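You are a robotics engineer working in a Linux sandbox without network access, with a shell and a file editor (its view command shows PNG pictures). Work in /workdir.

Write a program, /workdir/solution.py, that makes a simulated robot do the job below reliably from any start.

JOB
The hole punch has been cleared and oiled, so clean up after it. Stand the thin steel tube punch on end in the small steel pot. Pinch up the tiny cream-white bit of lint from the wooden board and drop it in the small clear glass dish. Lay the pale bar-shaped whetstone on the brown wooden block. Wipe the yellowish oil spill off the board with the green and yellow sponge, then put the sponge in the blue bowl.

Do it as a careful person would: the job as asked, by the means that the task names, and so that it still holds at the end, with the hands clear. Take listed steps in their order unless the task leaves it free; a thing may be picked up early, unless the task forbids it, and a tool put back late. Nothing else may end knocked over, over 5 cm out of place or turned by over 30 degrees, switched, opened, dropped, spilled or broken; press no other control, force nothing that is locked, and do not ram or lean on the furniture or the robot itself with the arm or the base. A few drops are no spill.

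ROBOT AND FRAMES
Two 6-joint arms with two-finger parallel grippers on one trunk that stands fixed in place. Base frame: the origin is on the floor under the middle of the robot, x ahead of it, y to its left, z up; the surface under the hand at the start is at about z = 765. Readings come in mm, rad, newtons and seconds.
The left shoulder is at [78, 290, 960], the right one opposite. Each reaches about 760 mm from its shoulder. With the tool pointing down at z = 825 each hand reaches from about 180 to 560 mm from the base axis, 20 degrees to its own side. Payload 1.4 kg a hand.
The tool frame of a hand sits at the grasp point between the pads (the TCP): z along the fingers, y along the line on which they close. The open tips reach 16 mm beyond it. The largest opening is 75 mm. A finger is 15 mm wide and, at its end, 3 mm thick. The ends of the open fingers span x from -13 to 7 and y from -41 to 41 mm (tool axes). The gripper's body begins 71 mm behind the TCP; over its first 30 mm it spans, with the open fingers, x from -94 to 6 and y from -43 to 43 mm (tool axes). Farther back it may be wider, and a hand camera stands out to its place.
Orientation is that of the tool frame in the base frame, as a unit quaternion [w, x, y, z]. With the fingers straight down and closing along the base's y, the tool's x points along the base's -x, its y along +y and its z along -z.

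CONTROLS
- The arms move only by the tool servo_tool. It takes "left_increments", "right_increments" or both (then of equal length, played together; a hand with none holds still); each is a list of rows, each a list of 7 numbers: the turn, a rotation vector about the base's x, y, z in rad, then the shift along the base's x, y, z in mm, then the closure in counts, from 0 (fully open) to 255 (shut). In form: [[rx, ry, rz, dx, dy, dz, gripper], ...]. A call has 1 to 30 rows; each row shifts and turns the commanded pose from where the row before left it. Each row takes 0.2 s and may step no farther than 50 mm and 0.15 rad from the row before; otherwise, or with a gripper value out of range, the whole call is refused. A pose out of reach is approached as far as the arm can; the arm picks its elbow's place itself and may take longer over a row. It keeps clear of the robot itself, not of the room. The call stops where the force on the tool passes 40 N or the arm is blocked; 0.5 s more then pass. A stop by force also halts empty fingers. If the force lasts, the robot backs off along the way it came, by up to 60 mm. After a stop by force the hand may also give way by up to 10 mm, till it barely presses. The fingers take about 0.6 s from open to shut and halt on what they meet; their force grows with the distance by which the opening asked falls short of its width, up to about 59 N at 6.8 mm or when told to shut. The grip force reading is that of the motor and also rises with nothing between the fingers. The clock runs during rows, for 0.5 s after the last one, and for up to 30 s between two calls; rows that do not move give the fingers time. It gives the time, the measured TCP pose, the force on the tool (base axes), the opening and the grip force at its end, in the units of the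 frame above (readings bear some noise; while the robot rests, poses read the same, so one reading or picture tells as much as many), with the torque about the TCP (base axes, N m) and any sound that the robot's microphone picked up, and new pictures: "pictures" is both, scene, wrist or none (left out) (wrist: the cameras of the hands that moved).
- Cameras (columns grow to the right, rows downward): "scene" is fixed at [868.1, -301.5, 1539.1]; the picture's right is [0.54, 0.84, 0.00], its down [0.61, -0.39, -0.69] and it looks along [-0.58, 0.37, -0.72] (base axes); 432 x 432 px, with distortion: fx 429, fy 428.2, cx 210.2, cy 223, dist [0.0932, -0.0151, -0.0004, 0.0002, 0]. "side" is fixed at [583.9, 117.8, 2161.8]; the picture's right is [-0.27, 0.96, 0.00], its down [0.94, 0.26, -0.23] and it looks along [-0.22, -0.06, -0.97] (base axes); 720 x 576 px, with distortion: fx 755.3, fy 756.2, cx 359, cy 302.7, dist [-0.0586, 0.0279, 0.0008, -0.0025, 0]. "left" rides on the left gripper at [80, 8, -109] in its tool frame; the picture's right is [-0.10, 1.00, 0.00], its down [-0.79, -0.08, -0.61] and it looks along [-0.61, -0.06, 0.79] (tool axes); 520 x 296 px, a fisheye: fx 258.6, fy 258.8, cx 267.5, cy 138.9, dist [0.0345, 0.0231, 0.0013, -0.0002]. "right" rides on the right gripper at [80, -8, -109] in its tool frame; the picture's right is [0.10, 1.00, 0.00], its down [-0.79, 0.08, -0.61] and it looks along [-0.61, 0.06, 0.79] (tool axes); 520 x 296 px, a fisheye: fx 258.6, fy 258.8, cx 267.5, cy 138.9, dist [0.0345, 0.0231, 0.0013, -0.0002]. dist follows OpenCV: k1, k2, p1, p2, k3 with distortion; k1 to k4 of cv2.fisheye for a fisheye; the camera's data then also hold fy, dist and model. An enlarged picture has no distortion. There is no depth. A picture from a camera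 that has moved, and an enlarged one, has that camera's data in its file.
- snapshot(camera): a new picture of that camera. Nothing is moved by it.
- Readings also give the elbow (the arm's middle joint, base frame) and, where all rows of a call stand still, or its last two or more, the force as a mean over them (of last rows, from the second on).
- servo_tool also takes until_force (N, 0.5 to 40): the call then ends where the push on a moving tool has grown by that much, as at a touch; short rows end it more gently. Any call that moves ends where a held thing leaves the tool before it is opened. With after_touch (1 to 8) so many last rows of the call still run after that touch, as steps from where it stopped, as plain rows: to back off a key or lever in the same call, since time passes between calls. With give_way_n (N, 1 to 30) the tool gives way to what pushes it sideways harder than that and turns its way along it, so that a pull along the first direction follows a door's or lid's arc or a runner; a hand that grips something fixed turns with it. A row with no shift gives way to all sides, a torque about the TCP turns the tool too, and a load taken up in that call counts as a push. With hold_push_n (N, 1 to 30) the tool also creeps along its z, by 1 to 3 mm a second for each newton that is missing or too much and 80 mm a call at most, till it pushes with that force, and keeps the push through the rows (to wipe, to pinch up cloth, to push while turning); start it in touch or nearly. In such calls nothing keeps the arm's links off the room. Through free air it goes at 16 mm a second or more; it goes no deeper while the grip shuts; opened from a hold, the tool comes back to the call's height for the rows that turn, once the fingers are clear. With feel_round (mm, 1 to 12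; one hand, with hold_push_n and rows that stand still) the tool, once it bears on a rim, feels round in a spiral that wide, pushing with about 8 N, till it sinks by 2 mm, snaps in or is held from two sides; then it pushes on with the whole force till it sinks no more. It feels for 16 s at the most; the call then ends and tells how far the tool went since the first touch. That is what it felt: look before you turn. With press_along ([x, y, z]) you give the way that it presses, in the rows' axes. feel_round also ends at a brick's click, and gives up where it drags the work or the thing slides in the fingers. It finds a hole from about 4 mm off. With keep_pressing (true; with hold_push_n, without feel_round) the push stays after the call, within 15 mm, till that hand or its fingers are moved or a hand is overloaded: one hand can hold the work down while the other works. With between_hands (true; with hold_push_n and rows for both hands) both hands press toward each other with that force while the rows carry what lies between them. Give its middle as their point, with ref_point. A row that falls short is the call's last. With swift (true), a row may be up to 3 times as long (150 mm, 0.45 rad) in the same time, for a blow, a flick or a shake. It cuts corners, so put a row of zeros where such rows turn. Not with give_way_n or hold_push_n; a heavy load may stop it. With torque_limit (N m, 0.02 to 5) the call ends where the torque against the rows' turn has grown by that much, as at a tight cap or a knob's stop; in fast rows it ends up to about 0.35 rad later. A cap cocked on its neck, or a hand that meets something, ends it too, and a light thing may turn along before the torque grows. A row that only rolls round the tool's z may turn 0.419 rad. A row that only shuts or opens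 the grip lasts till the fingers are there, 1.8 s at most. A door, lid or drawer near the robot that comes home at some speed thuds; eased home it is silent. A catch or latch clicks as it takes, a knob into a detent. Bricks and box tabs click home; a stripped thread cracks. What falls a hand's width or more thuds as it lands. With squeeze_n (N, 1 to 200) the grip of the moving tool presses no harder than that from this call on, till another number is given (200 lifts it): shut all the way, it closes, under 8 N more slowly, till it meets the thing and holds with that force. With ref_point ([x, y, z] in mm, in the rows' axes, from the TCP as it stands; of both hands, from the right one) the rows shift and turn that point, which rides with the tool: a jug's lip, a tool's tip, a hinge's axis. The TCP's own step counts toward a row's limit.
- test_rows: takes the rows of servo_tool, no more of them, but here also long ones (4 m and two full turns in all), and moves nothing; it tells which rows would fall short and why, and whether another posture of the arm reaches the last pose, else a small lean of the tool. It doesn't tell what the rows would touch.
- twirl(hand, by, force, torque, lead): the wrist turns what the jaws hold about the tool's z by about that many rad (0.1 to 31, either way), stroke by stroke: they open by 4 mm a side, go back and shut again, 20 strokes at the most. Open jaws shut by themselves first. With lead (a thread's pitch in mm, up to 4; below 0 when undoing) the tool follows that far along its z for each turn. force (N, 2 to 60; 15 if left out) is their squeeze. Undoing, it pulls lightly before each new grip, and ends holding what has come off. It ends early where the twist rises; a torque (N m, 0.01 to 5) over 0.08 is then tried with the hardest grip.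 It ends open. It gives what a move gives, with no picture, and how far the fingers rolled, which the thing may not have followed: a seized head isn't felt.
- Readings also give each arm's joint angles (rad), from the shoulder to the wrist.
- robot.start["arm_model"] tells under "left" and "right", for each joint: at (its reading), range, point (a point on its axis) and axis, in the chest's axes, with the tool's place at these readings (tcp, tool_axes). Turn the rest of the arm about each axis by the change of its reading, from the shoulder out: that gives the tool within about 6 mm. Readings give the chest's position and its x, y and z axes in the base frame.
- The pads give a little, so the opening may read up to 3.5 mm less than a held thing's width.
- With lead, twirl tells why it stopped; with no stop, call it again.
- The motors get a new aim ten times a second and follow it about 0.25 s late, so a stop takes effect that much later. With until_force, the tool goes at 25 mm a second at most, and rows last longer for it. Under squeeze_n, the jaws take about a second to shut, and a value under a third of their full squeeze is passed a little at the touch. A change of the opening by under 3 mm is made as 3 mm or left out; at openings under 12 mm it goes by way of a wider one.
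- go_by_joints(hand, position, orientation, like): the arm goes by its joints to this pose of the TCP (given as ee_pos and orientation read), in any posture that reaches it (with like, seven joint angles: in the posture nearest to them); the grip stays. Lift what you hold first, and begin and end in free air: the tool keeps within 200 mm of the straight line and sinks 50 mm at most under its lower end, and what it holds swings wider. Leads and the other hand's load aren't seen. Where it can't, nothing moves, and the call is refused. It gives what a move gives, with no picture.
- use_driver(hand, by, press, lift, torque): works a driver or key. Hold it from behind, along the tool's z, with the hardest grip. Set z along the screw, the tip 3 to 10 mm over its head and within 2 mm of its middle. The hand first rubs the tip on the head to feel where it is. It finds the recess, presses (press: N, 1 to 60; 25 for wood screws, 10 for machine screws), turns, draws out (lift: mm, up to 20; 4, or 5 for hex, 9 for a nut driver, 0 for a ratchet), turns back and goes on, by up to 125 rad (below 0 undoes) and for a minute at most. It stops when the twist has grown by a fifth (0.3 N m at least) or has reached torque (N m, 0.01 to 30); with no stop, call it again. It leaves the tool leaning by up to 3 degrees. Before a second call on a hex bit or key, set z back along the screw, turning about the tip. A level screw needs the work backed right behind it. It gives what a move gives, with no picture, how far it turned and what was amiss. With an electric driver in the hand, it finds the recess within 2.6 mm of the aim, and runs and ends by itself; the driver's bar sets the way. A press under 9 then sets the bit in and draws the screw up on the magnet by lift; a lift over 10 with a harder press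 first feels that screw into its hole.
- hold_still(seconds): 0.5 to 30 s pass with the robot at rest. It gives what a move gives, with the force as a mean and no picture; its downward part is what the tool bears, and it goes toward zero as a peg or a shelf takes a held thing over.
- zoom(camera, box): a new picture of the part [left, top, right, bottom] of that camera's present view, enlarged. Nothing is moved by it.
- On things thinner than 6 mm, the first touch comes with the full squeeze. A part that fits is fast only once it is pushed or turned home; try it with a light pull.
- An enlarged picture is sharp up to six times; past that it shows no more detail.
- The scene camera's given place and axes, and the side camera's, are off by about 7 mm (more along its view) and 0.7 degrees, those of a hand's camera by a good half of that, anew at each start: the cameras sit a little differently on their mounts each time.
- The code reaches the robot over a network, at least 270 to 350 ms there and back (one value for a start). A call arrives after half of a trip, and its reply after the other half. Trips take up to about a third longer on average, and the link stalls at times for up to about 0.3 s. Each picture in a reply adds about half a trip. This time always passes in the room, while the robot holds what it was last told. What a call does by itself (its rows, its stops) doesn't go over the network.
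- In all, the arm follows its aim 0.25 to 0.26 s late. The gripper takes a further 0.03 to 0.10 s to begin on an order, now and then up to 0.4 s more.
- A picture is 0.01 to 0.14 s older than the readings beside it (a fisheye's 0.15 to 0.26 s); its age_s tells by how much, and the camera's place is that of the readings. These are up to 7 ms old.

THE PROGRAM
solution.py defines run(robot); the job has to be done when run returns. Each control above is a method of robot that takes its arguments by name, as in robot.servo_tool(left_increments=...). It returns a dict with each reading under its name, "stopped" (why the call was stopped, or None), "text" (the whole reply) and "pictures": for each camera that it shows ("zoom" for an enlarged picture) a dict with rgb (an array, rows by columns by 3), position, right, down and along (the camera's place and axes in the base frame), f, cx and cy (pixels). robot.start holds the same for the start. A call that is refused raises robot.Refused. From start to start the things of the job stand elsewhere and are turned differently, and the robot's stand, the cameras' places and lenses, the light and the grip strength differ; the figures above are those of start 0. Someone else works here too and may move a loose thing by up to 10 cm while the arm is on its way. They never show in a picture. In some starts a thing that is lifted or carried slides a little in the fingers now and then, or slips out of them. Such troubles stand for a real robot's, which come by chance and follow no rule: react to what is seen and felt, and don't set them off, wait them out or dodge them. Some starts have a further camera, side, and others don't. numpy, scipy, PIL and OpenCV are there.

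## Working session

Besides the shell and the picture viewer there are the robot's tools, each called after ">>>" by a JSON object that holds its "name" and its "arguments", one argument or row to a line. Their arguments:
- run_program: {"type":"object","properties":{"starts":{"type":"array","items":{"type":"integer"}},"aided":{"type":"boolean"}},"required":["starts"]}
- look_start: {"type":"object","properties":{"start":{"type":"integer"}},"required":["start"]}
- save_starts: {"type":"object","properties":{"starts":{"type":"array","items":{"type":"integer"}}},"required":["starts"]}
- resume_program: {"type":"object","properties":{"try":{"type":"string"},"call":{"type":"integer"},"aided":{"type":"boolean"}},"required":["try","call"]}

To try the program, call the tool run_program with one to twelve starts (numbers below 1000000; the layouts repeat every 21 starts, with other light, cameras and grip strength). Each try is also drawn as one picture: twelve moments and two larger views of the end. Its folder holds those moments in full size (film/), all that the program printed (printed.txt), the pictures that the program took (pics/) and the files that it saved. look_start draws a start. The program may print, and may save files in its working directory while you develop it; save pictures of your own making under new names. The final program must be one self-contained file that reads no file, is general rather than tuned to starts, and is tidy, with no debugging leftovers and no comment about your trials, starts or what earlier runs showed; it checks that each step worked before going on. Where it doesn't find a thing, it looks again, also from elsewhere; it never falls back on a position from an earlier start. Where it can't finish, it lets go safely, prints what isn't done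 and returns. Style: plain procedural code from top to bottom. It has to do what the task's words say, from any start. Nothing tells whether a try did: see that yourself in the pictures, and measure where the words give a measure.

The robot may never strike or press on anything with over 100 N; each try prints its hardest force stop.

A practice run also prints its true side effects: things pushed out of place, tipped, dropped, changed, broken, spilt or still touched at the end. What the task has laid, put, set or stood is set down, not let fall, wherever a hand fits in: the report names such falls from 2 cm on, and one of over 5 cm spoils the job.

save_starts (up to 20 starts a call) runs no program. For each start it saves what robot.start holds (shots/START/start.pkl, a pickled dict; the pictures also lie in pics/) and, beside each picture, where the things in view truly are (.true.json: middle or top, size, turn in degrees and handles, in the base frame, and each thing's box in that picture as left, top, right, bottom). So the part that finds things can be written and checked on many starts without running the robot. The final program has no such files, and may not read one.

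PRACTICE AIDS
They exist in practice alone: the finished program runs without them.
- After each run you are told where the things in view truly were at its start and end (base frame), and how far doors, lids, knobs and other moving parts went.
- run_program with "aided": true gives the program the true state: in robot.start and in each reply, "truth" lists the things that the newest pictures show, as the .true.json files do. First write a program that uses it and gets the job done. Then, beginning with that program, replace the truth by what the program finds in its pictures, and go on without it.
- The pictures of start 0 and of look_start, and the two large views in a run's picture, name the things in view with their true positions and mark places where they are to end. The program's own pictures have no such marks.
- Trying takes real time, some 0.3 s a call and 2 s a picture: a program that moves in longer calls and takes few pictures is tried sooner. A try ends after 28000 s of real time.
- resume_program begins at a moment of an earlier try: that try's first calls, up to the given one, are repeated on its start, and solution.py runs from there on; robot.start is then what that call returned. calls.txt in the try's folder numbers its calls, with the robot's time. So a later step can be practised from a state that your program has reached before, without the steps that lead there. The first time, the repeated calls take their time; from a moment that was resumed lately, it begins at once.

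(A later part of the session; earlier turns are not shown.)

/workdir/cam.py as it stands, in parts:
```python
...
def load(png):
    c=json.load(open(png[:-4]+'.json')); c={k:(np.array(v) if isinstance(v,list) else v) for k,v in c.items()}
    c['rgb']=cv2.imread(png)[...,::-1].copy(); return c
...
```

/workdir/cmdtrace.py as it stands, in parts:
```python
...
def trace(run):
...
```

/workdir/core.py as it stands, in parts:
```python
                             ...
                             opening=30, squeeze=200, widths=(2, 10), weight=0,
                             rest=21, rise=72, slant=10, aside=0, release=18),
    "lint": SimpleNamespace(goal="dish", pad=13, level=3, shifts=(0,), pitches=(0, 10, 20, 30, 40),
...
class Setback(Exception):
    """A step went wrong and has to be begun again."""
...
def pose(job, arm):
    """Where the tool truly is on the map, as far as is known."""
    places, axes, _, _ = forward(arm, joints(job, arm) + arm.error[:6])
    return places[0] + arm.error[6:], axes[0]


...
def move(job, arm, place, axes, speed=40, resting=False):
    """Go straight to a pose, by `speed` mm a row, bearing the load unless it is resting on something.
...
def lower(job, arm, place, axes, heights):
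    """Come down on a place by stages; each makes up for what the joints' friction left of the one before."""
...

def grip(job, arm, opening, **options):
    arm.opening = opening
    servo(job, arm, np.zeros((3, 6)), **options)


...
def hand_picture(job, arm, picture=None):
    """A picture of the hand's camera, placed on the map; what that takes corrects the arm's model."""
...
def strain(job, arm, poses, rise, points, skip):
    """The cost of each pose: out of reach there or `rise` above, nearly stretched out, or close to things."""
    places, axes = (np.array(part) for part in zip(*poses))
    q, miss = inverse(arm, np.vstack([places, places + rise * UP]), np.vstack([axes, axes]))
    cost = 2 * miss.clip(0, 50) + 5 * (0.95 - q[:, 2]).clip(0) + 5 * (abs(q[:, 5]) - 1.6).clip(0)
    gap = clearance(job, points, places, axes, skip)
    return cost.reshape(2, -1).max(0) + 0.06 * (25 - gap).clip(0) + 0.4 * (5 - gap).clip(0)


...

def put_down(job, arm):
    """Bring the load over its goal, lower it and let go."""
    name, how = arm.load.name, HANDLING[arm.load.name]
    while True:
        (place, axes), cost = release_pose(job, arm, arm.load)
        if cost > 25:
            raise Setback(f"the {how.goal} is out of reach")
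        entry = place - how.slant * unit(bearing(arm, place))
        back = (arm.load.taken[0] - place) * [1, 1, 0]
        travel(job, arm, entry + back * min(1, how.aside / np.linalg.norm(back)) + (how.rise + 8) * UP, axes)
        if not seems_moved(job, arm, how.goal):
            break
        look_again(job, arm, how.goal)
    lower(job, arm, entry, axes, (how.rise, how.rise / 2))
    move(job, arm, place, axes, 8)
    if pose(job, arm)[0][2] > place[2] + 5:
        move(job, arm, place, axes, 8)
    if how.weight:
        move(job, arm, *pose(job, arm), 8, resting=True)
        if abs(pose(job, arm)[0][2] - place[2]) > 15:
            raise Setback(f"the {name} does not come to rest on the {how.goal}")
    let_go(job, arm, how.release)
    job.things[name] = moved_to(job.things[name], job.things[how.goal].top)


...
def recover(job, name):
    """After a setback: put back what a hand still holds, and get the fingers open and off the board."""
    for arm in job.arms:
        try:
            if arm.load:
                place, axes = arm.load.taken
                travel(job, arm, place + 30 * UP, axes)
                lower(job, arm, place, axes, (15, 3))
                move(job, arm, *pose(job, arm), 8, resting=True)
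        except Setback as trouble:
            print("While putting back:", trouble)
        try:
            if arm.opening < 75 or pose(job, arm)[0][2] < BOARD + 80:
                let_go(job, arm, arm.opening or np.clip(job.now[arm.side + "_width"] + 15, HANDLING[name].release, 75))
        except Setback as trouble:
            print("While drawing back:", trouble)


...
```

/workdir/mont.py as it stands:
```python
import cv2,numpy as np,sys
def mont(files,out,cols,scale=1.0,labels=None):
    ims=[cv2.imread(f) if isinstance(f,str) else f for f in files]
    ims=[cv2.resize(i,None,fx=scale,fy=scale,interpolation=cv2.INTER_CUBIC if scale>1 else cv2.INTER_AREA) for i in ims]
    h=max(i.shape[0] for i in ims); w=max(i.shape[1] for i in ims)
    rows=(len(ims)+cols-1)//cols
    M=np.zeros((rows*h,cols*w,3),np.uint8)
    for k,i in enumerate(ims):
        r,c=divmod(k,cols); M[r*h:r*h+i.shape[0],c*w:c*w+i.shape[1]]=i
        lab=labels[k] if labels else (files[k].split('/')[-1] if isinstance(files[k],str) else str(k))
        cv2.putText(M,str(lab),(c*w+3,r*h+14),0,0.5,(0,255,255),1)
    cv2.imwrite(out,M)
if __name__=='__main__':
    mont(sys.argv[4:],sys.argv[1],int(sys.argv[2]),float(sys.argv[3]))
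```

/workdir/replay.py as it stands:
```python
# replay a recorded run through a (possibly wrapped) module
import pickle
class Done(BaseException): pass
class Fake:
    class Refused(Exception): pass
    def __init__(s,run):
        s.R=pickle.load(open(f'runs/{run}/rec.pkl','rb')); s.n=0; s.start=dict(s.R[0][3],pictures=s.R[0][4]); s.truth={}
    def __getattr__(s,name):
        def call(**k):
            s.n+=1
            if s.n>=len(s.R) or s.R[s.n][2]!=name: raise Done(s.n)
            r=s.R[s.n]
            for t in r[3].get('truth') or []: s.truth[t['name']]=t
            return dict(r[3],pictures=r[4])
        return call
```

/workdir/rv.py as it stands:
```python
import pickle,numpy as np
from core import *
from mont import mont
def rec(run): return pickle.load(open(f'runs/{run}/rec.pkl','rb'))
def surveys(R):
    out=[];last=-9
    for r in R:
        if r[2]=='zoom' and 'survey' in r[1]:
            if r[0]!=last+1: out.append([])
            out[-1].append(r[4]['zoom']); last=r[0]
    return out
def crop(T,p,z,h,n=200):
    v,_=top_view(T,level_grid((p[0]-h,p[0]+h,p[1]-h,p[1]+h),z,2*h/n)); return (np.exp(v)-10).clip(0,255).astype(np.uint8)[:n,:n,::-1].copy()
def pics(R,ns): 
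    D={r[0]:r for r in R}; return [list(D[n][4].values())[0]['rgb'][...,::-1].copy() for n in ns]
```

```bash
cd /workdir; python3 cmdtrace.py 020_start88 37 51 145 165; python3 - <<'E'
import pickle,numpy as np
R=pickle.load(open('runs/020_start88/rec.pkl','rb')); print(np.array(R[0][3]['arm_model']['right']['range']).round(2).tolist())
E
```

```text
37 touch_ r [ -1  -3 -19] 19 1 [-0.01  0.04  0.02 -0.06 -0.   -0.  ] 0 el 1.56 [-3  0  8] 
38 grip r [ -1  -3 -20] 19 1 [-0.01  0.04  0.02 -0.06 -0.    0.  ] 0 el 1.56 [-2  1  7] 
39 lift r [ 1 -1  1] 1 1 [-0.01 -0.01  0.    0.   -0.    0.  ] 0 el 1.57 [2 2 0] 
40 lift r [ 0 -1 -1] 1 0 [-0.  0. -0.  0. -0.  0.] 0 el 1.54 [1 0 0] 
41 lift r [-1 -1 -2] 2 0 [-0.    0.    0.01 -0.01 -0.    0.  ] 0 el 1.51 [1 1 0] 
42 travel r [-3 -4 -7] 8 1 [-0.01  0.    0.02 -0.01  0.    0.01] 0 el 1.73 [3 0 1] 
45 lower r [-1 -3 -7] 7 1 [-0.    0.01  0.01 -0.01  0.    0.01] 0 el 1.75 [0 1 2] 
46 lower r [-4 -2 -8] 9 1 [-0.    0.    0.02 -0.01 -0.    0.  ] 0 el 1.79 [1 0 2] 
47 put_do r [ -9  -3 -23] 24 3 [-0.01  0.03  0.01  0.01 -0.01 -0.  ] 0 el 1.77 [-5 -1  4] 
48 put_do r [-18  -5 -34] 39 6 [-0.01  0.03  0.02  0.05 -0.02 -0.  ] 0 el 1.76 [-6 -1  6] 
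49 grip r [-20  -4 -38] 42 6 [-0.01  0.04  0.02  0.05 -0.02 -0.  ] 0 el 1.76 [-2  0  0] 
50 let_go r [-2  0 -2] 2 6 [-0.   -0.   -0.1   0.21 -0.02 -0.  ] 0 el 2.05 [1 0 0] 
51 travel r [ 1 -3  1] 2 6 [-0.01  0.1  -0.1   0.1  -0.01 -0.01] 0 el 2.09 [-1  2 -3] 
145 lower l [-1  2 -6] 6 1 [-0.    0.01 -0.01  0.01  0.   -0.  ] 0 el 1.77 [1 1 0] 
146 grip l [-1 -1 -6] 6 1 [ 0.    0.01 -0.    0.   -0.01 -0.  ] 0 el 1.77 [-4  2  3] 
147 lift l [19 -5 38] 42 7 [-0.   -0.03 -0.02 -0.08  0.01 -0.  ] 0 el 1.74 [ 1  1 -3] 
148 travel l [20 -9 42] 47 8 [-0.   -0.01 -0.04 -0.08 -0.01 -0.01] 0 el 1.29 [-1  0 -4] 
151 lower l [ 30 -17  75] 82 13 [-0.   -0.03 -0.06 -0.14  0.   -0.  ] 0 el 0.69 [ 2 -1 -2] STOP
152 lift l [ 4 -6 47] 47 6 [ 0.   -0.1   0.09 -0.1   0.    0.  ] 0 el 0.49 [13 -8 -5] 
153 travel l [ 9 -2 42] 43 5 [-0.   -0.06  0.01 -0.04 -0.01 -0.01] 0 el 1.25 [ 7 -4 -4] 
156 lower l [ 6 -7 42] 43 6 [ 0.   -0.06  0.03 -0.06  0.    0.01] 0 el 0.72 [ 7 -4 -6] 
157 lower l [ 4 -6 32] 33 4 [ 0.   -0.05  0.03 -0.05 -0.    0.  ] 0 el 0.68 [10 -6 -5] 
158 lower l [ 7 -6 29] 30 4 [ 0.   -0.04  0.01 -0.05  0.    0.  ] 0 el 0.7 [-4  2 -4] 
159 put_do l [ 4 -3 20] 20 3 [ 0.   -0.03  0.02 -0.04 -0.   -0.  ] 0 el 0.7 [ 3 -2 -3] 
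160 put_do l [ 1 -1 10] 9 1 [ 0.   -0.02  0.01 -0.01  0.   -0.  ] 0 el 0.71 [-6  4 -3] 
161 put_do l [-26  15 -60] 66 10 [-0.    0.07 -0.01  0.13 -0.    0.  ] 0 el 0.6 [-13   7   4] 
162 grip l [-18  11 -45] 49 7 [-0.    0.06 -0.02  0.1  -0.    0.  ] 0 el 0.61 [-3  2  3] 
163 let_go l [ -9   5 -19] 21 4 [ 0.    0.02 -0.01  0.06  0.    0.  ] 0 el 1.06 [ 4 -3  1] 
164 lift l [ -9   7 -16] 19 4 [-0.    0.02 -0.02  0.07  0.    0.  ] 0 el 1.03 [ 5 -3  0] 
165 travel l [-10   8 -22] 25 5 [-0.05  0.09 -0.   -0.01 -0.01 -0.05] 0 el 1.97 [-1 -3 -2] 
[[-2.58, 3.02], [-1.54, 2.06], [0.0, 0.0], [0.03, 3.05], [-1.54, 1.54], [0.03, 3.11], [-2.06, 2.06]]
```

```bash
cd /workdir; cat > d33.py <<'E'
import glob,os
from cmdtrace import *
for d in sorted(glob.glob('runs/01[679]*')+glob.glob('runs/020*')):
    run=os.path.basename(d); out=[]; cur=[]; prev=None
    for r,h,off,ang,dq,miss,q in trace(run):
        w=r[1]
        if w.startswith('put_down'):
            if w=='put_down/lower': cur=[f'{off[2]:.0f}']; 
            elif w=='put_down': cur.append(f'{off[2]:.0f}')
            elif w.endswith('grip'):
                z=r[3][h+'_ee_pos'][2]; out.append(f"w{prev[h+'_width']:.0f} "+'>'.join(cur)+f" dz{z-prev[h+'_ee_pos'][2]:.0f}"+('!' if 'out of reach' in r[3]['text'] else ''))
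        prev=r[3]
    print(run[2:].replace('_start',':'),' | '.join(out))
E
python3 d33.py
```

```text
6:64 w6 -3>-4 dz-0 | w7 -5>-7 dz-2 | w33 37>33>-21 dz-2 | w33 29>27 dz-1
6:66 w6 -4>-7 dz-1 | w7 -0>-4 dz-0 | w33 40>29>17>-42 dz-15 | w38 7>6 dz-0
6:68 w6 -4>-3 dz0 | w6 -3>-3 dz-2 | w32 48>41>34>-34 dz-14 | w36 10>9 dz0
6:69 w5 -3>-5 dz0 | w6 -4>-4 dz-0 | w33 25>24>-15 dz-4 | w26 -2>-4 dz-0
6:70 w6 -6>-6 dz0 | w7 -5>-5 dz-0 | w33 40>34>33>-17 dz-0 | w33 6>6 dz0
6:71 w6 -5>-2 dz0 | w6 -6>-5 dz0 | w33 40>37>-13 dz-2 | w36 1>1 dz-0
7:74 w5 -6>-14>-22 dz2! | w6 3>-7>-7 dz-2 | w33 45>41>-21 dz2! | w37 28>19>17 dz2
7:76 w6 -5>-6 dz0 | w7 -6>-5 dz-0 | w33 39>38>-18 dz1 | w29 7>4 dz-1
7:77 w6 -5>-6 dz0 | w6 -6>-6 dz-0 | w32 29>28>-15 dz-8 | w32 9>7 dz-0
7:79 w6 -4>-5 dz-1 | w2 -7>-6 dz-0 | w33 22>17>11>-27 dz-12 | w37 3>4 dz0
7:80 w6 -4>-4 dz0 | w7 -3>-5 dz-0 | w33 46>43>-18 dz1 | w35 18>18 dz0
7:82 w6 -3>-5 dz-0 | w6 -5>-6 dz-2 | w33 34>34>-13 dz-10 | w36 6>7 dz-1
7:83 w6 -5>-6 dz-1 | w6 -2>-3 dz-0 | w33 32>30>-20 dz-1 | w33 6>1>7 dz1
9:84 w5 -4>-5 dz-0 | w33 23>17>11>-29 dz-19 | w31 2>-1 dz-1
9:87 w6 -4>-2 dz0 | w6 -3>-4 dz0 | w33 43>36>30>-22 dz1! | w29 2>4 dz-0
9:90 w5 -2>-2 dz-0 | w6 -4>-4 dz-0 | w33 25>22>-16 dz-7 | w28 -0>-3 dz-2
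0:85 w6 -4>-5 dz0 | w2 -5>-5 dz-1 | w33 40>36>-16 dz-1 | w35 8>7 dz-4
0:86 w6 -4>-4 dz0 | w6 -8>-9 dz-1 | w33 35>34>-19 dz2! | w38 12>12 dz0
0:88 w5 -8>-23>-34 dz4! | w6 -5>-6 dz0 | w32 29>20>10>-60 dz-15 | w37 -12>-12 dz-0
```

```bash
cd /workdir; python3 - <<'E'
s=open('core.py').read()
def rep(old,new):
    global s
    assert s.count(old)==1,(s.count(old),old); s=s.replace(old,new)
rep('''    move(job, arm, place, axes, 8)
    if pose(job, arm)[0][2] > place[2] + 5:
        move(job, arm, place, axes, 8)
    if how.weight:
        move(job, arm, *pose(job, arm), 8, resting=True)
        if abs(pose(job, arm)[0][2] - place[2]) > 15:
            raise Setback(f"the {name} does not come to rest on the {how.goal}")
''','''    set_down(job, arm, place, axes)
    if how.weight and abs(pose(job, arm)[0][2] - place[2]) > 15:
        raise Setback(f"the {name} does not come to rest on the {how.goal}")
''')
rep('''                lower(job, arm, place, axes, (15, 3))
                move(job, arm, *pose(job, arm), 8, resting=True)
''','''                lower(job, arm, place, axes, (20, 10))
                set_down(job, arm, place, axes)
''')
rep('''def grip(job, arm, opening, **options):
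''','''def set_down(job, arm, place, axes):
    """Go the last bit down and cease to bear the load, of which the joints' friction bears a part already."""
    arm.weight *= 0.7
    move(job, arm, place, axes, 8, resting=True)


def grip(job, arm, opening, **options):
''')
open('core.py','w').write(s)
E
for r in runs/01[4-9]* runs/020*; do awk -v r=${r:5} '/^[0-9]/{n=$1; w=$2; h=$3} /register FAIL/{printf "%s %s %s %s\n", r,n,w,h}' $r/log.txt; done | grep -v search | sed 's/_start/:/; s/pick_up\/pick_up/pu/; s/pick_up/pu/; s/put_down/pd/' | paste - - - - -; cat runs/01[4-9]*/log.txt runs/020*/log.txt | grep -c register
```

```text
014:46 78 pd/travel l	014:51 97 pd/travel r	014:52 67 pu r	014:52 76 pd/travel r	014:60 93 pu l
015:44 83 pu r	015:44 92 pd/travel r	015:51 101 pd/travel r	015:60 68 pu/travel l	015:60 72 pu l
015:60 85 pd/travel l	016:64 11 pu r	016:64 74 pd/travel l	016:68 67 pu l	016:68 76 pd/travel l
016:69 11 pu r	016:70 108 pd/travel l	016:71 14 pu r	017:77 66 pu r	017:77 75 pd/travel r
018:90 476 pu l	019:90 110 pu l	020:85 11 pu r	020:85 20 pd/travel r	020:85 106 pu/travel l
020:86 102 pd/travel r	020:88 42 pd/travel r	020:88 124 pu/travel r	020:88 141 pu l	020:88 148 pd/travel l
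020:88 153 pd/travel l				
707
```

```bash
cd /workdir; cat > d34.py <<'E'
# pairs found at each stage of register, for the look above the pot
import sys,core as C,numpy as np,cv2
from replay import *
from mont import mont
np.set_printoptions(suppress=True,precision=1)
ms=C.matching_spots; N=[]
def matching_spots(cam,tiles,grid,*a):
    p=ms(cam,tiles,grid,*a); N.append(len(p)); last['a']=(cam,tiles,grid); return p
C.matching_spots=matching_spots; last={}
fh=cv2.findHomography
def findHomography(*a,**k):
    r=fh(*a,**k); N.append(-int(r[1].sum())); return r
cv2.findHomography=findHomography
sm=C.seems_moved; ims=[]
def seems_moved(job,arm,name):
    N.clear(); r=sm(job,arm,name)
    if name=='pot':
        print(run,N,flush=True); cam,tiles,grid=last['a']
        ims.append(cv2.resize(cam['rgb'][...,::-1],(390,222))); raise Done(0)
    return r
C.seems_moved=seems_moved; C.print=lambda *a:None
for run in sys.argv[1:]:
    F=Fake(run)
    if run=='020_start88':
        # skip the first, doctored approach
        pass
    try: C.run(F)
    except Done as e:
        if e.args[0]: print(run,'diverged',e)
mont(ims,'v/a.png',2,1,sys.argv[1:len(ims)+1])
E
export OMP_NUM_THREADS=1; time python3 d34.py 020_start85 017_start74 017_start76 017_start83 016_start64 017_start77
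```

```text
020_start85 diverged 11
017_start74 [127, -46, 81, -68, 174, -115]
017_start76 [89, -70, 55, -53, 109, -87]
017_start83 [152, -64, 104, -71, 186, -92]
016_start64 [247, -90, 104, -49, 168, -103]
017_start77 [175, -123, 117, -112, 209, -186]
real	2m32.065s
user	2m24.435s
sys	0m6.258s
```

View /workdir/v/a.png

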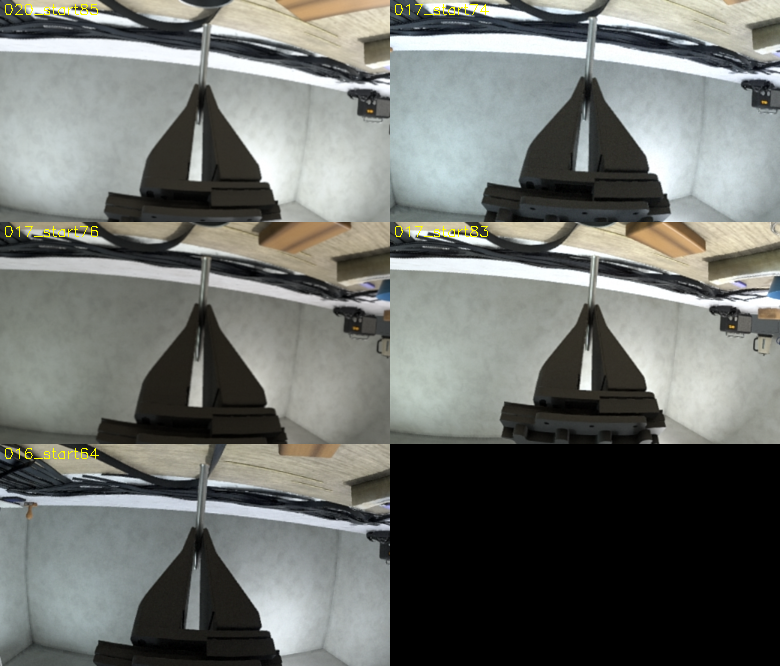

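```bash
cd /workdir; cat > d35.py <<'E'
# true miss of the punch at the pot's mouth, and of the others at their release
import glob,os,pickle,sys,numpy as np
NM={'fine hole punch':'tool pot','bit of lint':'glass dish','whetstone':'burnishing block','sponge':'water bowl'}
for d in sum((sorted(glob.glob(f'runs/{p}*')) for p in sys.argv[1:]),[]):
    R=pickle.load(open(d+'/rec.pkl','rb')); T={}; o=[]; hist=[]
    for r in R:
        if r[1]=='put_down/let_go/grip' and not o:
            h='left' if 'left_increments' in r[5] else 'right'
            g=np.array(G['centre']); b=(g-[78,290 if h=='left' else -290,0])[:2]; b/=np.linalg.norm(b); n=np.array([-b[1],b[0]])
            for t in hist[-3:]:
                e=np.array(t['centre'])-g; o.append(f"({e[:2]@b:.0f},{e[:2]@n:.0f},{t['foot_top_z'][0]-765:.0f} t{t['tilt']})")
            o.append(f'potx {g[0]:.0f}')
        for t in r[3].get('truth') or []:
            T[t['name']]=t
        if 'tool pot' in T and r[1].startswith(('survey','start')) and not o: G=T['tool pot']
        if r[1] in('put_down/lower','put_down','put_down/set_down') and 'fine hole punch' in T: hist.append(T['fine hole punch'])
    print(d[6:].replace('_start',':'),' '.join(o))
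E
python3 d35.py 015 016 017 019 020
```

```text
15:44 (7,-0,70 t85) (10,-1,36 t85) (12,-0,4 t86) potx 592
15:51 (25,-5,49 t92) (25,-5,49 t93) (17,-6,5 t89) potx 611
15:57 (14,-3,81 t97) (16,-3,46 t97) (16,-3,9 t97) potx 514
15:60 (14,-1,92 t94) (14,-2,52 t94) (15,-2,17 t93) potx 511
16:64 (0,-2,80 t84) (0,-5,46 t84) (14,-5,12 t84) potx 548
16:66 (-0,-3,74 t84) (-2,-1,35 t84) (12,-1,4 t84) potx 461
16:68 (0,-3,75 t85) (1,-1,41 t85) (9,-1,4 t85) potx 431
16:69 (8,4,73 t90) (9,0,38 t90) (20,0,4 t90) potx 417
16:70 (5,2,74 t83) (11,3,46 t84) (17,3,7 t83) potx 620
16:71 (0,2,78 t84) (4,-1,44 t85) (12,0,5 t84) potx 516
17:74 (2,2,36 t86) (16,1,4 t86) (16,1,4 t86) potx 650
17:76 (5,1,76 t83) (6,-0,41 t82) (15,-2,6 t83) potx 635
17:77 (3,-0,75 t82) (4,-1,41 t82) (12,-1,4 t81) potx 513
17:79 (2,2,75 t83) (3,-1,38 t83) (12,-1,4 t83) potx 514
17:80 (-2,5,73 t86) (1,4,41 t86) (9,3,4 t86) potx 527
17:82 (-0,-4,76 t84) (-1,0,39 t84) (10,1,6 t84) potx 526
17:83 (1,-3,81 t83) (7,-6,52 t84) (14,-5,15 t83) potx 561
19:84 (-5,-1,73 t82) (-4,-1,39 t83) (7,-1,4 t82) potx 512
19:87 (11,-0,77 t72) (11,-0,41 t72) (20,-0,4 t72) potx 461
19:90 (-7,-2,78 t83) (-6,-3,41 t84) (5,-4,5 t83) potx 417
20:85 (1,-1,98 t83) (-1,-2,59 t83) (13,-2,25 t83) potx 548
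20:86 (5,-2,80 t84) (6,1,45 t83) (16,1,9 t84) potx 592
20:88 (-4,9,23 t85) (8,9,4 t85) (11,9,4 t83) potx 636
```

```bash
cd /workdir; python3 - <<'E'
s=open('core.py').read()
def rep(old,new):
    global s
    assert s.count(old)==1,(s.count(old),old); s=s.replace(old,new)
rep('rest=21, rise=72, slant=10, aside=0, release=18','rest=21, rise=72, slant=10, aside=75, release=18')
rep('''    lower(job, arm, entry, axes, (how.rise, how.rise / 2))
''','''    lower(job, arm, entry, axes, [how.rise])
    hand_picture(job, arm)
    lower(job, arm, entry, axes, [how.rise / 2])
''')
open('core.py','w').write(s)
E
cat core.py shim.py > solution.py; python3 -c "import ast;ast.parse(open('solution.py').read())"
```

```text
(no output)
```

>>> {"name": "run_program", "arguments": {
  "starts": [109,93,102,107,130],
  "aided": true
}}

```text
start 109: the program ran to its end; ended at 248 s after 125 calls; force stops 0; side effects: none; picture: runs/021_start109/film.png
truly, at the start (base frame, mm): fine hole punch middle [368.0, -240.0, 768.0], turned 64.0 degrees; tool pot middle [636.0, -212.0, 790.0], turned -137.0 degrees; glass dish middle [500.0, 13.0, 774.0], turned -90.0 degrees; whetstone middle [599.0, 130.0, 788.0], turned 0.0 degrees; burnishing block middle [666.0, -61.0, 776.0], turned -104.0 degrees; sponge middle [403.0, 272.0, 781.0]; water bowl middle [601.0, 286.0, 793.0], turned -26.0 degrees
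truly, at the end (base frame, mm): fine hole punch middle [649.0, -210.0, 808.0], turned 77.0 degrees; tool pot middle [636.0, -212.0, 790.0], turned -137.0 degrees; bit of lint middle [504.0, 12.0, 773.0], turned -73.0 degrees; glass dish middle [500.0, 13.0, 774.0], turned -90.0 degrees; whetstone middle [661.0, -59.0, 809.0], turned -31.0 degrees; burnishing block middle [666.0, -61.0, 776.0], turned -104.0 degrees; sponge middle [603.0, 286.0, 799.0]; water bowl middle [601.0, 286.0, 793.0], turned -26.0 degrees; stitched belt middle [415.0, -470.0, 775.0], its own corners [[394.0, 16.0, 766.0], [350.0, -966.0, 770.0], [466.0, -743.0, 779.0], [429.0, -316.0, 766.0]], 100% lying open; belt blank middle [451.0, -648.0, 716.0], its own corners [[719.0, -498.0, 785.0], [224.0, -608.0, 366.0], [632.0, -718.0, 777.0], [700.0, -708.0, 778.0]], 99% lying open; belt blank middle [488.0, -565.0, 734.0], its own corners [[911.0, -564.0, 771.0], [273.0, -566.0, 758.0], [276.0, -485.0, 464.0], [912.0, -582.0, 772.0]], 100% lying open; belt blank middle [474.0, -607.0, 721.0], its own corners [[900.0, -584.0, 773.0], [240.0, -567.0, 418.0], [245.0, -618.0, 715.0], [470.0, -631.0, 779.0]], 100% lying open; belt blank middle [494.0, -557.0, 728.0], its own corners [[847.0, -530.0, 768.0], [247.0, -536.0, 436.0], [266.0, -583.0, 751.0], [936.0, -554.0, 770.0]], 100% lying open; belt blank middle [498.0, -621.0, 730.0], its own corners [[915.0, -594.0, 772.0], [232.0, -584.0, 436.0], [230.0, -634.0, 670.0], [400.0, -658.0, 782.0]], 100% lying open; belt blank middle [495.0, -591.0, 724.0], its own corners [[948.0, -605.0, 771.0], [260.0, -516.0, 409.0], [253.0, -532.0, 406.0], [587.0, -618.0, 779.0]], 100% lying open; belt blank middle [487.0, -622.0, 720.0], its own corners [[920.0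, -625.0, 769.0], [266.0, -502.0, 442.0], [345.0, -663.0, 772.0], [801.0, -657.0, 767.0]], 100% lying open
truly, parts that move: spark wheel turns from 0 (shut) to 360 (open) degrees: -0 at the start, -0 to -0 on the way, -0 at the end; gas lever slides from 0 (shut) to 3 (open) mm: -0 at the start, -0 to -0 on the way, -0 at the end
All done.

start 93: the program ran to its end; ended at 262 s after 136 calls; force stops 0; side effects: none; picture: runs/021_start93/film.png
truly, at the start (base frame, mm): fine hole punch middle [368.0, -290.0, 768.0], turned 64.0 degrees; tool pot middle [611.0, -233.0, 793.0], turned -69.0 degrees; glass dish middle [500.0, -37.0, 774.0], turned -90.0 degrees; whetstone middle [599.0, 80.0, 788.0], turned 0.0 degrees; burnishing block middle [613.0, -115.0, 776.0], turned -144.0 degrees; sponge middle [352.0, 279.0, 781.0]; water bowl middle [598.0, 275.0, 793.0], turned -159.0 degrees; cobbler's hammer middle [501.0, -448.0, 778.0], turned 46.0 degrees; looped strap middle [604.0, -332.0, 774.0], its own corners [[254.0, -258.0, 761.0], [485.0, -631.0, 791.0], [766.0, -377.0, 765.0], [755.0, -215.0, 766.0]], 96% lying open
truly, at the end (base frame, mm): fine hole punch middle [632.0, -240.0, 808.0], turned -30.0 degrees; tool pot middle [611.0, -232.0, 793.0], turned -69.0 degrees; glass dish middle [500.0, -37.0, 774.0], turned -90.0 degrees; whetstone middle [616.0, -121.0, 809.0], turned 26.0 degrees; burnishing block middle [613.0, -115.0, 776.0], turned -144.0 degrees; sponge middle [599.0, 275.0, 797.0]; water bowl middle [598.0, 275.0, 793.0], turned -159.0 degrees; stitched belt middle [415.0, -520.0, 775.0], its own corners [[394.0, -34.0, 766.0], [350.0, -1016.0, 770.0], [466.0, -793.0, 779.0], [429.0, -366.0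, 766.0]], 100% lying open; belt blank middle [488.0, -615.0, 734.0], its own corners [[911.0, -614.0, 771.0], [273.0, -616.0, 758.0], [276.0, -535.0, 464.0], [912.0, -632.0, 772.0]], 100% lying open; brown paper middle [420.0, 751.0, 769.0], its own corners [[348.0, 810.0, 774.0], [388.0, 676.0, 780.0], [478.0, 687.0, 785.0], [463.0, 835.0, 774.0]], 100% lying open; belt blank middle [494.0, -607.0, 728.0], its own corners [[847.0, -580.0, 768.0], [247.0, -585.0, 436.0], [266.0, -633.0, 751.0], [936.0, -604.0, 770.0]], 100% lying open; belt blank middle [474.0, -657.0, 721.0], its own corners [[900.0, -634.0, 773.0], [240.0, -617.0, 418.0], [245.0, -668.0, 715.0], [470.0, -681.0, 779.0]], 100% lying open; belt blank middle [451.0, -698.0, 716.0], its own corners [[718.0, -548.0, 785.0], [224.0, -658.0, 366.0], [632.0, -768.0, 777.0], [700.0, -758.0, 778.0]], 99% lying open; belt blank middle [499.0, -634.0, 731.0], its own corners [[925.0, -622.0, 770.0], [276.0, -528.0, 482.0], [269.0, -627.0, 671.0], [808.0, -656.0, 767.0]], 100% lying open; belt blank middle [506.0, -609.0, 737.0], its own corners [[919.0, -587.0, 766.0], [295.0, -559.0, 505.0], [295.0, -577.0, 502.0], [679.0, -624.0, 767.0]], 100% lying open; belt blank middle [509.0, -572.0, 726.0], its own corners [[627.0, -539.0, 781.0], [461.0, -604.0, 797.0], [289.0, -529.0, 424.0], [961.0, -578.0, 764.0]], 100% lying open
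truly, parts that move: spark wheel turns from 0 (shut) to 360 (open) degrees: -0 at the start, -0 to -0 on the way, -0 at the end; gas lever slides from 0 (shut) to 3 (open) mm: -0 at the start, -0 to -0 on the way, -0 at the end
Second try at putting the stone down: stopped in row 11 (right hand): the arm was blocked; the commanded pose is now the measured one
All done.

start 102: the program ran to its end; ended at 662 s after 386 calls; force stops 0; side effects: none; picture: runs/021_start102/film.png
truly, at the start (base frame, mm): fine hole punch middle [368.0, -240.0, 768.0], turned 64.0 degrees; tool pot middle [511.0, -217.0, 790.0], turned -17.0 degrees; glass dish middle [500.0, 13.0, 774.0], turned -90.0 degrees; whetstone middle [599.0, 130.0, 788.0], turned 0.0 degrees; burnishing block middle [636.0, -95.0, 776.0], turned -9.0 degrees; sponge middle [326.0, 261.0, 781.0]; water bowl middle [570.0, 236.0, 793.0], turned -178.0 degrees
truly, at the end (base frame, mm): fine hole punch middle [527.0, -216.0, 807.0], turned 0.0 degrees; tool pot middle [511.0, -217.0, 790.0], turned -17.0 degrees; glass dish middle [500.0, 13.0, 774.0], turned -90.0 degrees; whetstone middle [630.0, -96.0, 809.0], turned -35.0 degrees; burnishing block middle [636.0, -95.0, 776.0], turned -8.0 degrees; sponge middle [571.0, 240.0, 800.0]; water bowl middle [570.0, 240.0, 793.0], turned -179.0 degrees; stitched belt middle [415.0, -470.0, 775.0], its own corners [[394.0, 16.0, 766.0], [350.0, -966.0, 770.0], [466.0, -743.0, 779.0], [429.0, -316.0, 766.0]], 100% lying open; belt blank middle [488.0, -565.0, 734.0], its own corners [[911.0, -564.0, 771.0], [273.0, -566.0, 758.0], [276.0, -485.0, 464.0], [912.0, -582.0, 772.0]], 100% lying open; belt blank middle [474.0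, -607.0, 721.0], its own corners [[900.0, -584.0, 773.0], [240.0, -567.0, 418.0], [245.0, -618.0, 715.0], [470.0, -631.0, 779.0]], 100% lying open; belt blank middle [451.0, -648.0, 716.0], its own corners [[719.0, -498.0, 785.0], [224.0, -608.0, 366.0], [632.0, -718.0, 777.0], [700.0, -708.0, 778.0]], 99% lying open; belt blank middle [494.0, -557.0, 728.0], its own corners [[847.0, -530.0, 768.0], [247.0, -535.0, 436.0], [266.0, -583.0, 751.0], [936.0, -554.0, 770.0]], 100% lying open; belt blank middle [498.0, -621.0, 730.0], its own corners [[915.0, -594.0, 772.0], [232.0, -584.0, 436.0], [230.0, -634.0, 670.0], [400.0, -658.0, 782.0]], 100% lying open; belt blank middle [495.0, -591.0, 724.0], its own corners [[948.0, -605.0, 771.0], [260.0, -516.0, 409.0], [253.0, -532.0, 406.0], [587.0, -618.0, 779.0]], 100% lying open; belt blank middle [499.0, -584.0, 731.0], its own corners [[925.0, -572.0, 770.0], [276.0, -478.0, 482.0], [269.0, -577.0, 671.0], [808.0, -606.0, 767.0]], 100% lying open; belt blank middle [487.0, -622.0, 720.0], its own corners [[920.0, -625.0, 769.0], [266.0, -502.0, 442.0], [345.0, -663.0, 772.0], [801.0, -657.0, 767.0]], 100% lying open
truly, parts that move: spark wheel turns from 0 (shut) to 360 (open) degrees: -0 at the start, -0 to -0 on the way, -0 at the end; gas lever slides from 0 (shut) to 3 (open) mm: -0 at the start, -0 to -0 on the way, -0 at the end
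Setback with the lint: the lint is not between the fingers
Setback with the lint: the lint seems to have been moved
Setback with the lint: the lint is not between the fingers
Setback with the lint: the lint is not between the fingers
Setback with the lint: the lint is not between the fingers
Setback with the lint: the lint is not between the fingers
Setback with the lint: the lint is not between the fingers
Setback with the lint: the lint is not between the fingers
Second try at putting the stone down: stopped in row 6 (left hand): the arm was blocked; the commanded pose is now the measured one
Setback with the stone: stopped in row 6 (left hand): the arm was blocked; the commanded pose is now the measured one
Setback with the stone: the stone left the fingers
Second try at putting the stone down: stopped in row 5 (left hand): the arm was blocked; the commanded pose is now the measured one
Not done: the lint is not at the dish

start 107: the program ran to its end; ended at 524 s after 293 calls; force stops 0; side effects: none; picture: runs/021_start107/film.png
truly, at the start (base frame, mm): fine hole punch middle [368.0, -290.0, 768.0], turned 64.0 degrees; tool pot middle [592.0, -272.0, 790.0], turned 12.0 degrees; glass dish middle [500.0, -37.0, 774.0], turned -90.0 degrees; whetstone middle [599.0, 80.0, 788.0], turned 0.0 degrees; burnishing block middle [628.0, -141.0, 776.0], turned -16.0 degrees; sponge middle [360.0, 273.0, 781.0]; water bowl middle [544.0, 213.0, 793.0], turned -83.0 degrees; stitched belt middle [415.0, -520.0, 775.0], its own corners [[394.0, -34.0, 766.0], [350.0, -1016.0, 770.0], [466.0, -793.0, 779.0], [429.0, -366.0, 766.0]], 100% lying open; cobbler's hammer middle [501.0, -448.0, 778.0], turned 46.0 degrees; belt blank middle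 [488.0, -615.0, 734.0], its own corners [[911.0, -614.0, 771.0], [273.0, -616.0, 758.0], [276.0, -535.0, 464.0], [912.0, -632.0, 772.0]], 100% lying open; belt blank middle [494.0, -607.0, 728.0], its own corners [[847.0, -580.0, 768.0], [247.0, -585.0, 436.0], [266.0, -633.0, 751.0], [936.0, -604.0, 770.0]], 100% lying open; belt blank middle [509.0, -572.0, 726.0], its own corners [[627.0, -539.0, 781.0], [461.0, -604.0, 797.0], [289.0, -529.0, 424.0], [961.0, -578.0, 764.0]], 100% lying open; belt blank middle [506.0, -609.0, 737.0], its own corners [[919.0, -587.0, 766.0], [295.0, -559.0, 505.0], [295.0, -577.0, 502.0], [679.0, -624.0, 767.0]], 100% lying open; belt blank middle [500.0, -612.0, 722.0], its own corners [[941.0, -607.0, 768.0], [284.0, -499.0, 433.0], [284.0, -516.0, 427.0], [942.0, -624.0, 762.0]], 100% lying open; belt blank middle [499.0, -634.0, 731.0], its own corners [[925.0, -622.0, 770.0], [276.0, -528.0, 482.0], [269.0, -627.0, 671.0], [808.0, -656.0, 767.0]], 100% lying open; belt blank middle [474.0, -657.0, 721.0], its own corners [[900.0, -634.0, 773.0], [240.0, -617.0, 418.0], [245.0, -668.0, 715.0], [470.0, -681.0, 779.0]], 100% lying open
truly, at the end (base frame, mm): fine hole punch middle [608.0, -274.0, 807.0], turned 0.0 degrees; tool pot middle [592.0, -272.0, 790.0], turned 12.0 degrees; bit of lint middle [499.0, -38.0, 773.0], turned -87.0 degrees; glass dish middle [497.0, -36.0, 774.0], turned -92.0 degrees; whetstone middle [628.0, -138.0, 809.0], turned -12.0 degrees; burnishing block middle [628.0, -141.0, 776.0], turned -16.0 degrees; sponge middle [546.0, 212.0, 799.0]; water bowl middle [544.0, 213.0, 793.0], turned -83.0 degrees; stitched belt middle [415.0, -520.0, 775.0], its own corners [[394.0, -34.0, 766.0],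 [350.0, -1016.0, 770.0], [466.0, -793.0, 779.0], [429.0, -366.0, 766.0]], 100% lying open; brown paper middle [420.0, 751.0, 769.0], its own corners [[348.0, 810.0, 774.0], [388.0, 676.0, 780.0], [478.0, 687.0, 785.0], [463.0, 835.0, 774.0]], 100% lying open; belt blank middle [488.0, -615.0, 734.0], its own corners [[911.0, -614.0, 771.0], [273.0, -616.0, 758.0], [276.0, -535.0, 464.0], [912.0, -632.0, 772.0]], 100% lying open; belt blank middle [494.0, -607.0, 728.0], its own corners [[847.0, -580.0, 768.0], [247.0, -585.0, 436.0], [266.0, -633.0, 751.0], [936.0, -604.0, 770.0]], 100% lying open; belt blank middle [474.0, -657.0, 721.0], its own corners [[900.0, -634.0, 773.0], [240.0, -617.0, 418.0], [245.0, -668.0, 715.0], [470.0, -681.0, 779.0]], 100% lying open; belt blank middle [509.0, -572.0, 726.0], its own corners [[627.0, -539.0, 781.0], [461.0, -604.0, 797.0], [289.0, -529.0, 424.0], [961.0, -578.0, 764.0]], 100% lying open; belt blank middle [506.0, -609.0, 737.0], its own corners [[919.0, -587.0, 766.0], [295.0, -559.0, 505.0], [295.0, -577.0, 502.0], [679.0, -624.0, 767.0]], 100% lying open; cobbler's hammer middle [501.0, -448.0, 778.0], turned 46.0 degrees
truly, parts that move: spark wheel turns from 0 (shut) to 360 (open) degrees: -0 at the start, -0 to -0 on the way, -0 at the end; gas lever slides from 0 (shut) to 3 (open) mm: -0 at the start, -0 to -0 on the way, -0 at the end
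Setback with the lint: the lint seems to have been moved
Setback with the lint: the lint is not between the fingers
Setback with the lint: the lint is not between the fingers
Setback with the lint: the lint is not between the fingers
Setback with the lint: the lint is not between the fingers
Setback with the lint: the lint is not between the fingers
Setback with the lint: the lint is not between the fingers
Not done: the lint is not at the dish

start 130: the program ran to its end; ended at 403 s after 191 calls; force stops 0; side effects: none; picture: runs/021_start130/film.png
truly, at the start (base frame, mm): fine hole punch middle [368.0, -240.0, 768.0], turned 64.0 degrees; tool pot middle [636.0, -212.0, 790.0], turned -137.0 degrees; glass dish middle [500.0, 13.0, 774.0], turned -90.0 degrees; whetstone middle [599.0, 130.0, 788.0], turned 0.0 degrees; burnishing block middle [666.0, -61.0, 776.0], turned -104.0 degrees; sponge middle [403.0, 272.0, 781.0]; water bowl middle [601.0, 286.0, 793.0], turned -26.0 degrees; stitched belt middle [415.0, -470.0, 775.0], its own corners [[394.0, 16.0, 766.0], [350.0, -966.0, 770.0], [466.0, -743.0, 779.0], [429.0, -316.0, 766.0]], 100% lying open; cobbler's hammer middle [501.0, -398.0, 778.0], turned 46.0 degrees; belt blank middle [488.0, -565.0, 734.0], its own corners [[911.0, -564.0, 771.0], [273.0, -566.0, 758.0], [276.0, -485.0, 464.0], [912.0, -582.0, 772.0]], 100% lying open; belt blank middle [494.0, -557.0, 728.0], its own corners [[847.0, -530.0, 768.0], [247.0, -535.0, 436.0], [266.0, -583.0, 751.0], [936.0, -554.0, 770.0]], 100% lying open; belt blank middle [509.0, -522.0, 726.0], its own corners [[627.0, -489.0, 781.0], [461.0, -554.0, 797.0], [289.0, -479.0, 424.0], [961.0, -528.0, 764.0]], 100%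 lying open; belt blank middle [506.0, -559.0, 737.0], its own corners [[919.0, -537.0, 766.0], [295.0, -509.0, 505.0], [295.0, -527.0, 502.0], [679.0, -574.0, 767.0]], 100% lying open; belt blank middle [499.0, -584.0, 731.0], its own corners [[925.0, -572.0, 770.0], [276.0, -478.0, 482.0], [269.0, -577.0, 671.0], [808.0, -606.0, 767.0]], 100% lying open; belt blank middle [474.0, -607.0, 721.0], its own corners [[900.0, -584.0, 773.0], [240.0, -567.0, 418.0], [245.0, -618.0, 715.0], [470.0, -631.0, 779.0]], 100% lying open; belt blank middle [500.0, -562.0, 722.0], its own corners [[941.0, -557.0, 768.0], [284.0, -449.0, 433.0], [284.0, -466.0, 427.0], [942.0, -574.0, 762.0]], 100% lying open
truly, at the end (base frame, mm): fine hole punch middle [652.0, -209.0, 807.0], turned 16.0 degrees; tool pot middle [636.0, -212.0, 790.0], turned -137.0 degrees; bit of lint middle [501.0, 13.0, 773.0], turned -79.0 degrees; glass dish middle [500.0, 13.0, 774.0], turned -90.0 degrees; whetstone middle [658.0, -56.0, 809.0], turned -32.0 degrees; burnishing block middle [666.0, -61.0, 776.0], turned -104.0 degrees; sponge middle [602.0, 285.0, 801.0]; water bowl middle [601.0, 286.0, 793.0], turned -26.0 degrees; stitched belt middle [418.0, -476.0, 775.0], its own corners [[400.0, 9.0, 766.0], [351.0, -966.0, 772.0], [471.0, -748.0, 778.0], [433.0, -323.0, 766.0]], 100% lying open; belt blank middle [488.0, -565.0, 734.0], its own corners [[911.0, -564.0, 771.0], [273.0, -566.0, 758.0], [276.0, -485.0, 464.0], [912.0, -582.0, 772.0]], 100% lying open; belt blank middle [451.0, -648.0, 716.0], its own corners [[719.0, -498.0, 785.0], [224.0, -608.0, 366.0], [632.0, -718.0, 777.0], [700.0, -708.0, 778.0]], 99% lying open; belt blank middle [474.0, -607.0, 721.0], its own corners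 [[900.0, -584.0, 773.0], [240.0, -567.0, 418.0], [245.0, -618.0, 715.0], [470.0, -631.0, 779.0]], 100% lying open; belt blank middle [494.0, -557.0, 728.0], its own corners [[847.0, -530.0, 768.0], [247.0, -535.0, 436.0], [266.0, -583.0, 751.0], [936.0, -554.0, 770.0]], 100% lying open; belt blank middle [498.0, -621.0, 730.0], its own corners [[915.0, -594.0, 772.0], [232.0, -584.0, 436.0], [230.0, -634.0, 670.0], [400.0, -658.0, 782.0]], 100% lying open; belt blank middle [495.0, -591.0, 724.0], its own corners [[948.0, -605.0, 771.0], [260.0, -516.0, 409.0], [253.0, -532.0, 406.0], [587.0, -618.0, 779.0]], 100% lying open; belt blank middle [499.0, -584.0, 731.0], its own corners [[925.0, -572.0, 770.0], [276.0, -478.0, 482.0], [269.0, -577.0, 671.0], [808.0, -606.0, 767.0]], 100% lying open
truly, parts that move: spark wheel turns from 0 (shut) to 360 (open) degrees: -0 at the start, -0 to -0 on the way, -0 at the end; gas lever slides from 0 (shut) to 3 (open) mm: -0 at the start, -0 to -0 on the way, -0 at the end
Setback with the punch: the punch left the fingers
Setback with the punch: the punch seems to have been moved
All done.
```

```bash
cd /workdir; wc -l core.py; ls runs | tail -30; cat sm.sh; cat lg.sh
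```

```text
1005 core.py
015_start51
015_start57
015_start60
016_start64
016_start66
016_start68
016_start69
016_start70
016_start71
017_start74
017_start76
017_start77
017_start79
017_start80
017_start82
017_start83
018_start84
018_start87
018_start90
019_start84
019_start87
019_start90
020_start85
020_start86
020_start88
021_start102
021_start107
021_start109
021_start130
021_start93
# sm.sh RUN from to : terse log
bash lg.sh $1 $2 $3 400 | grep -v "find .* none" | grep -v -E "^ find (${4:-bowl|sponge|block|stone|dish|oil|pot|lint|punch}) s" | sed -E 's/ t[0-9.]+ [0-9]+ d \[[^]]*\]//; s/ tilt ([0-9]+) \[[^]]*\]/ \1/; s/\.0//g; s/, / /g; s/; the commanded pose is now the measured one//; s/stopped in row/STOP/' | cut -c1-175
# lg.sh RUN from to [width]
awk -v a=$2 -v b=$3 '/^[0-9]/{n=$1} n>=a&&n<=b' runs/$1/log.txt | sed -E 's/ +/ /g; s/\[ /[/g; s/\.([] ])/\1/g; s/pick_up/pu/; s/put_down/pd/; s/ el [0-9.]+//' | cut -c1-${4:-170}
```

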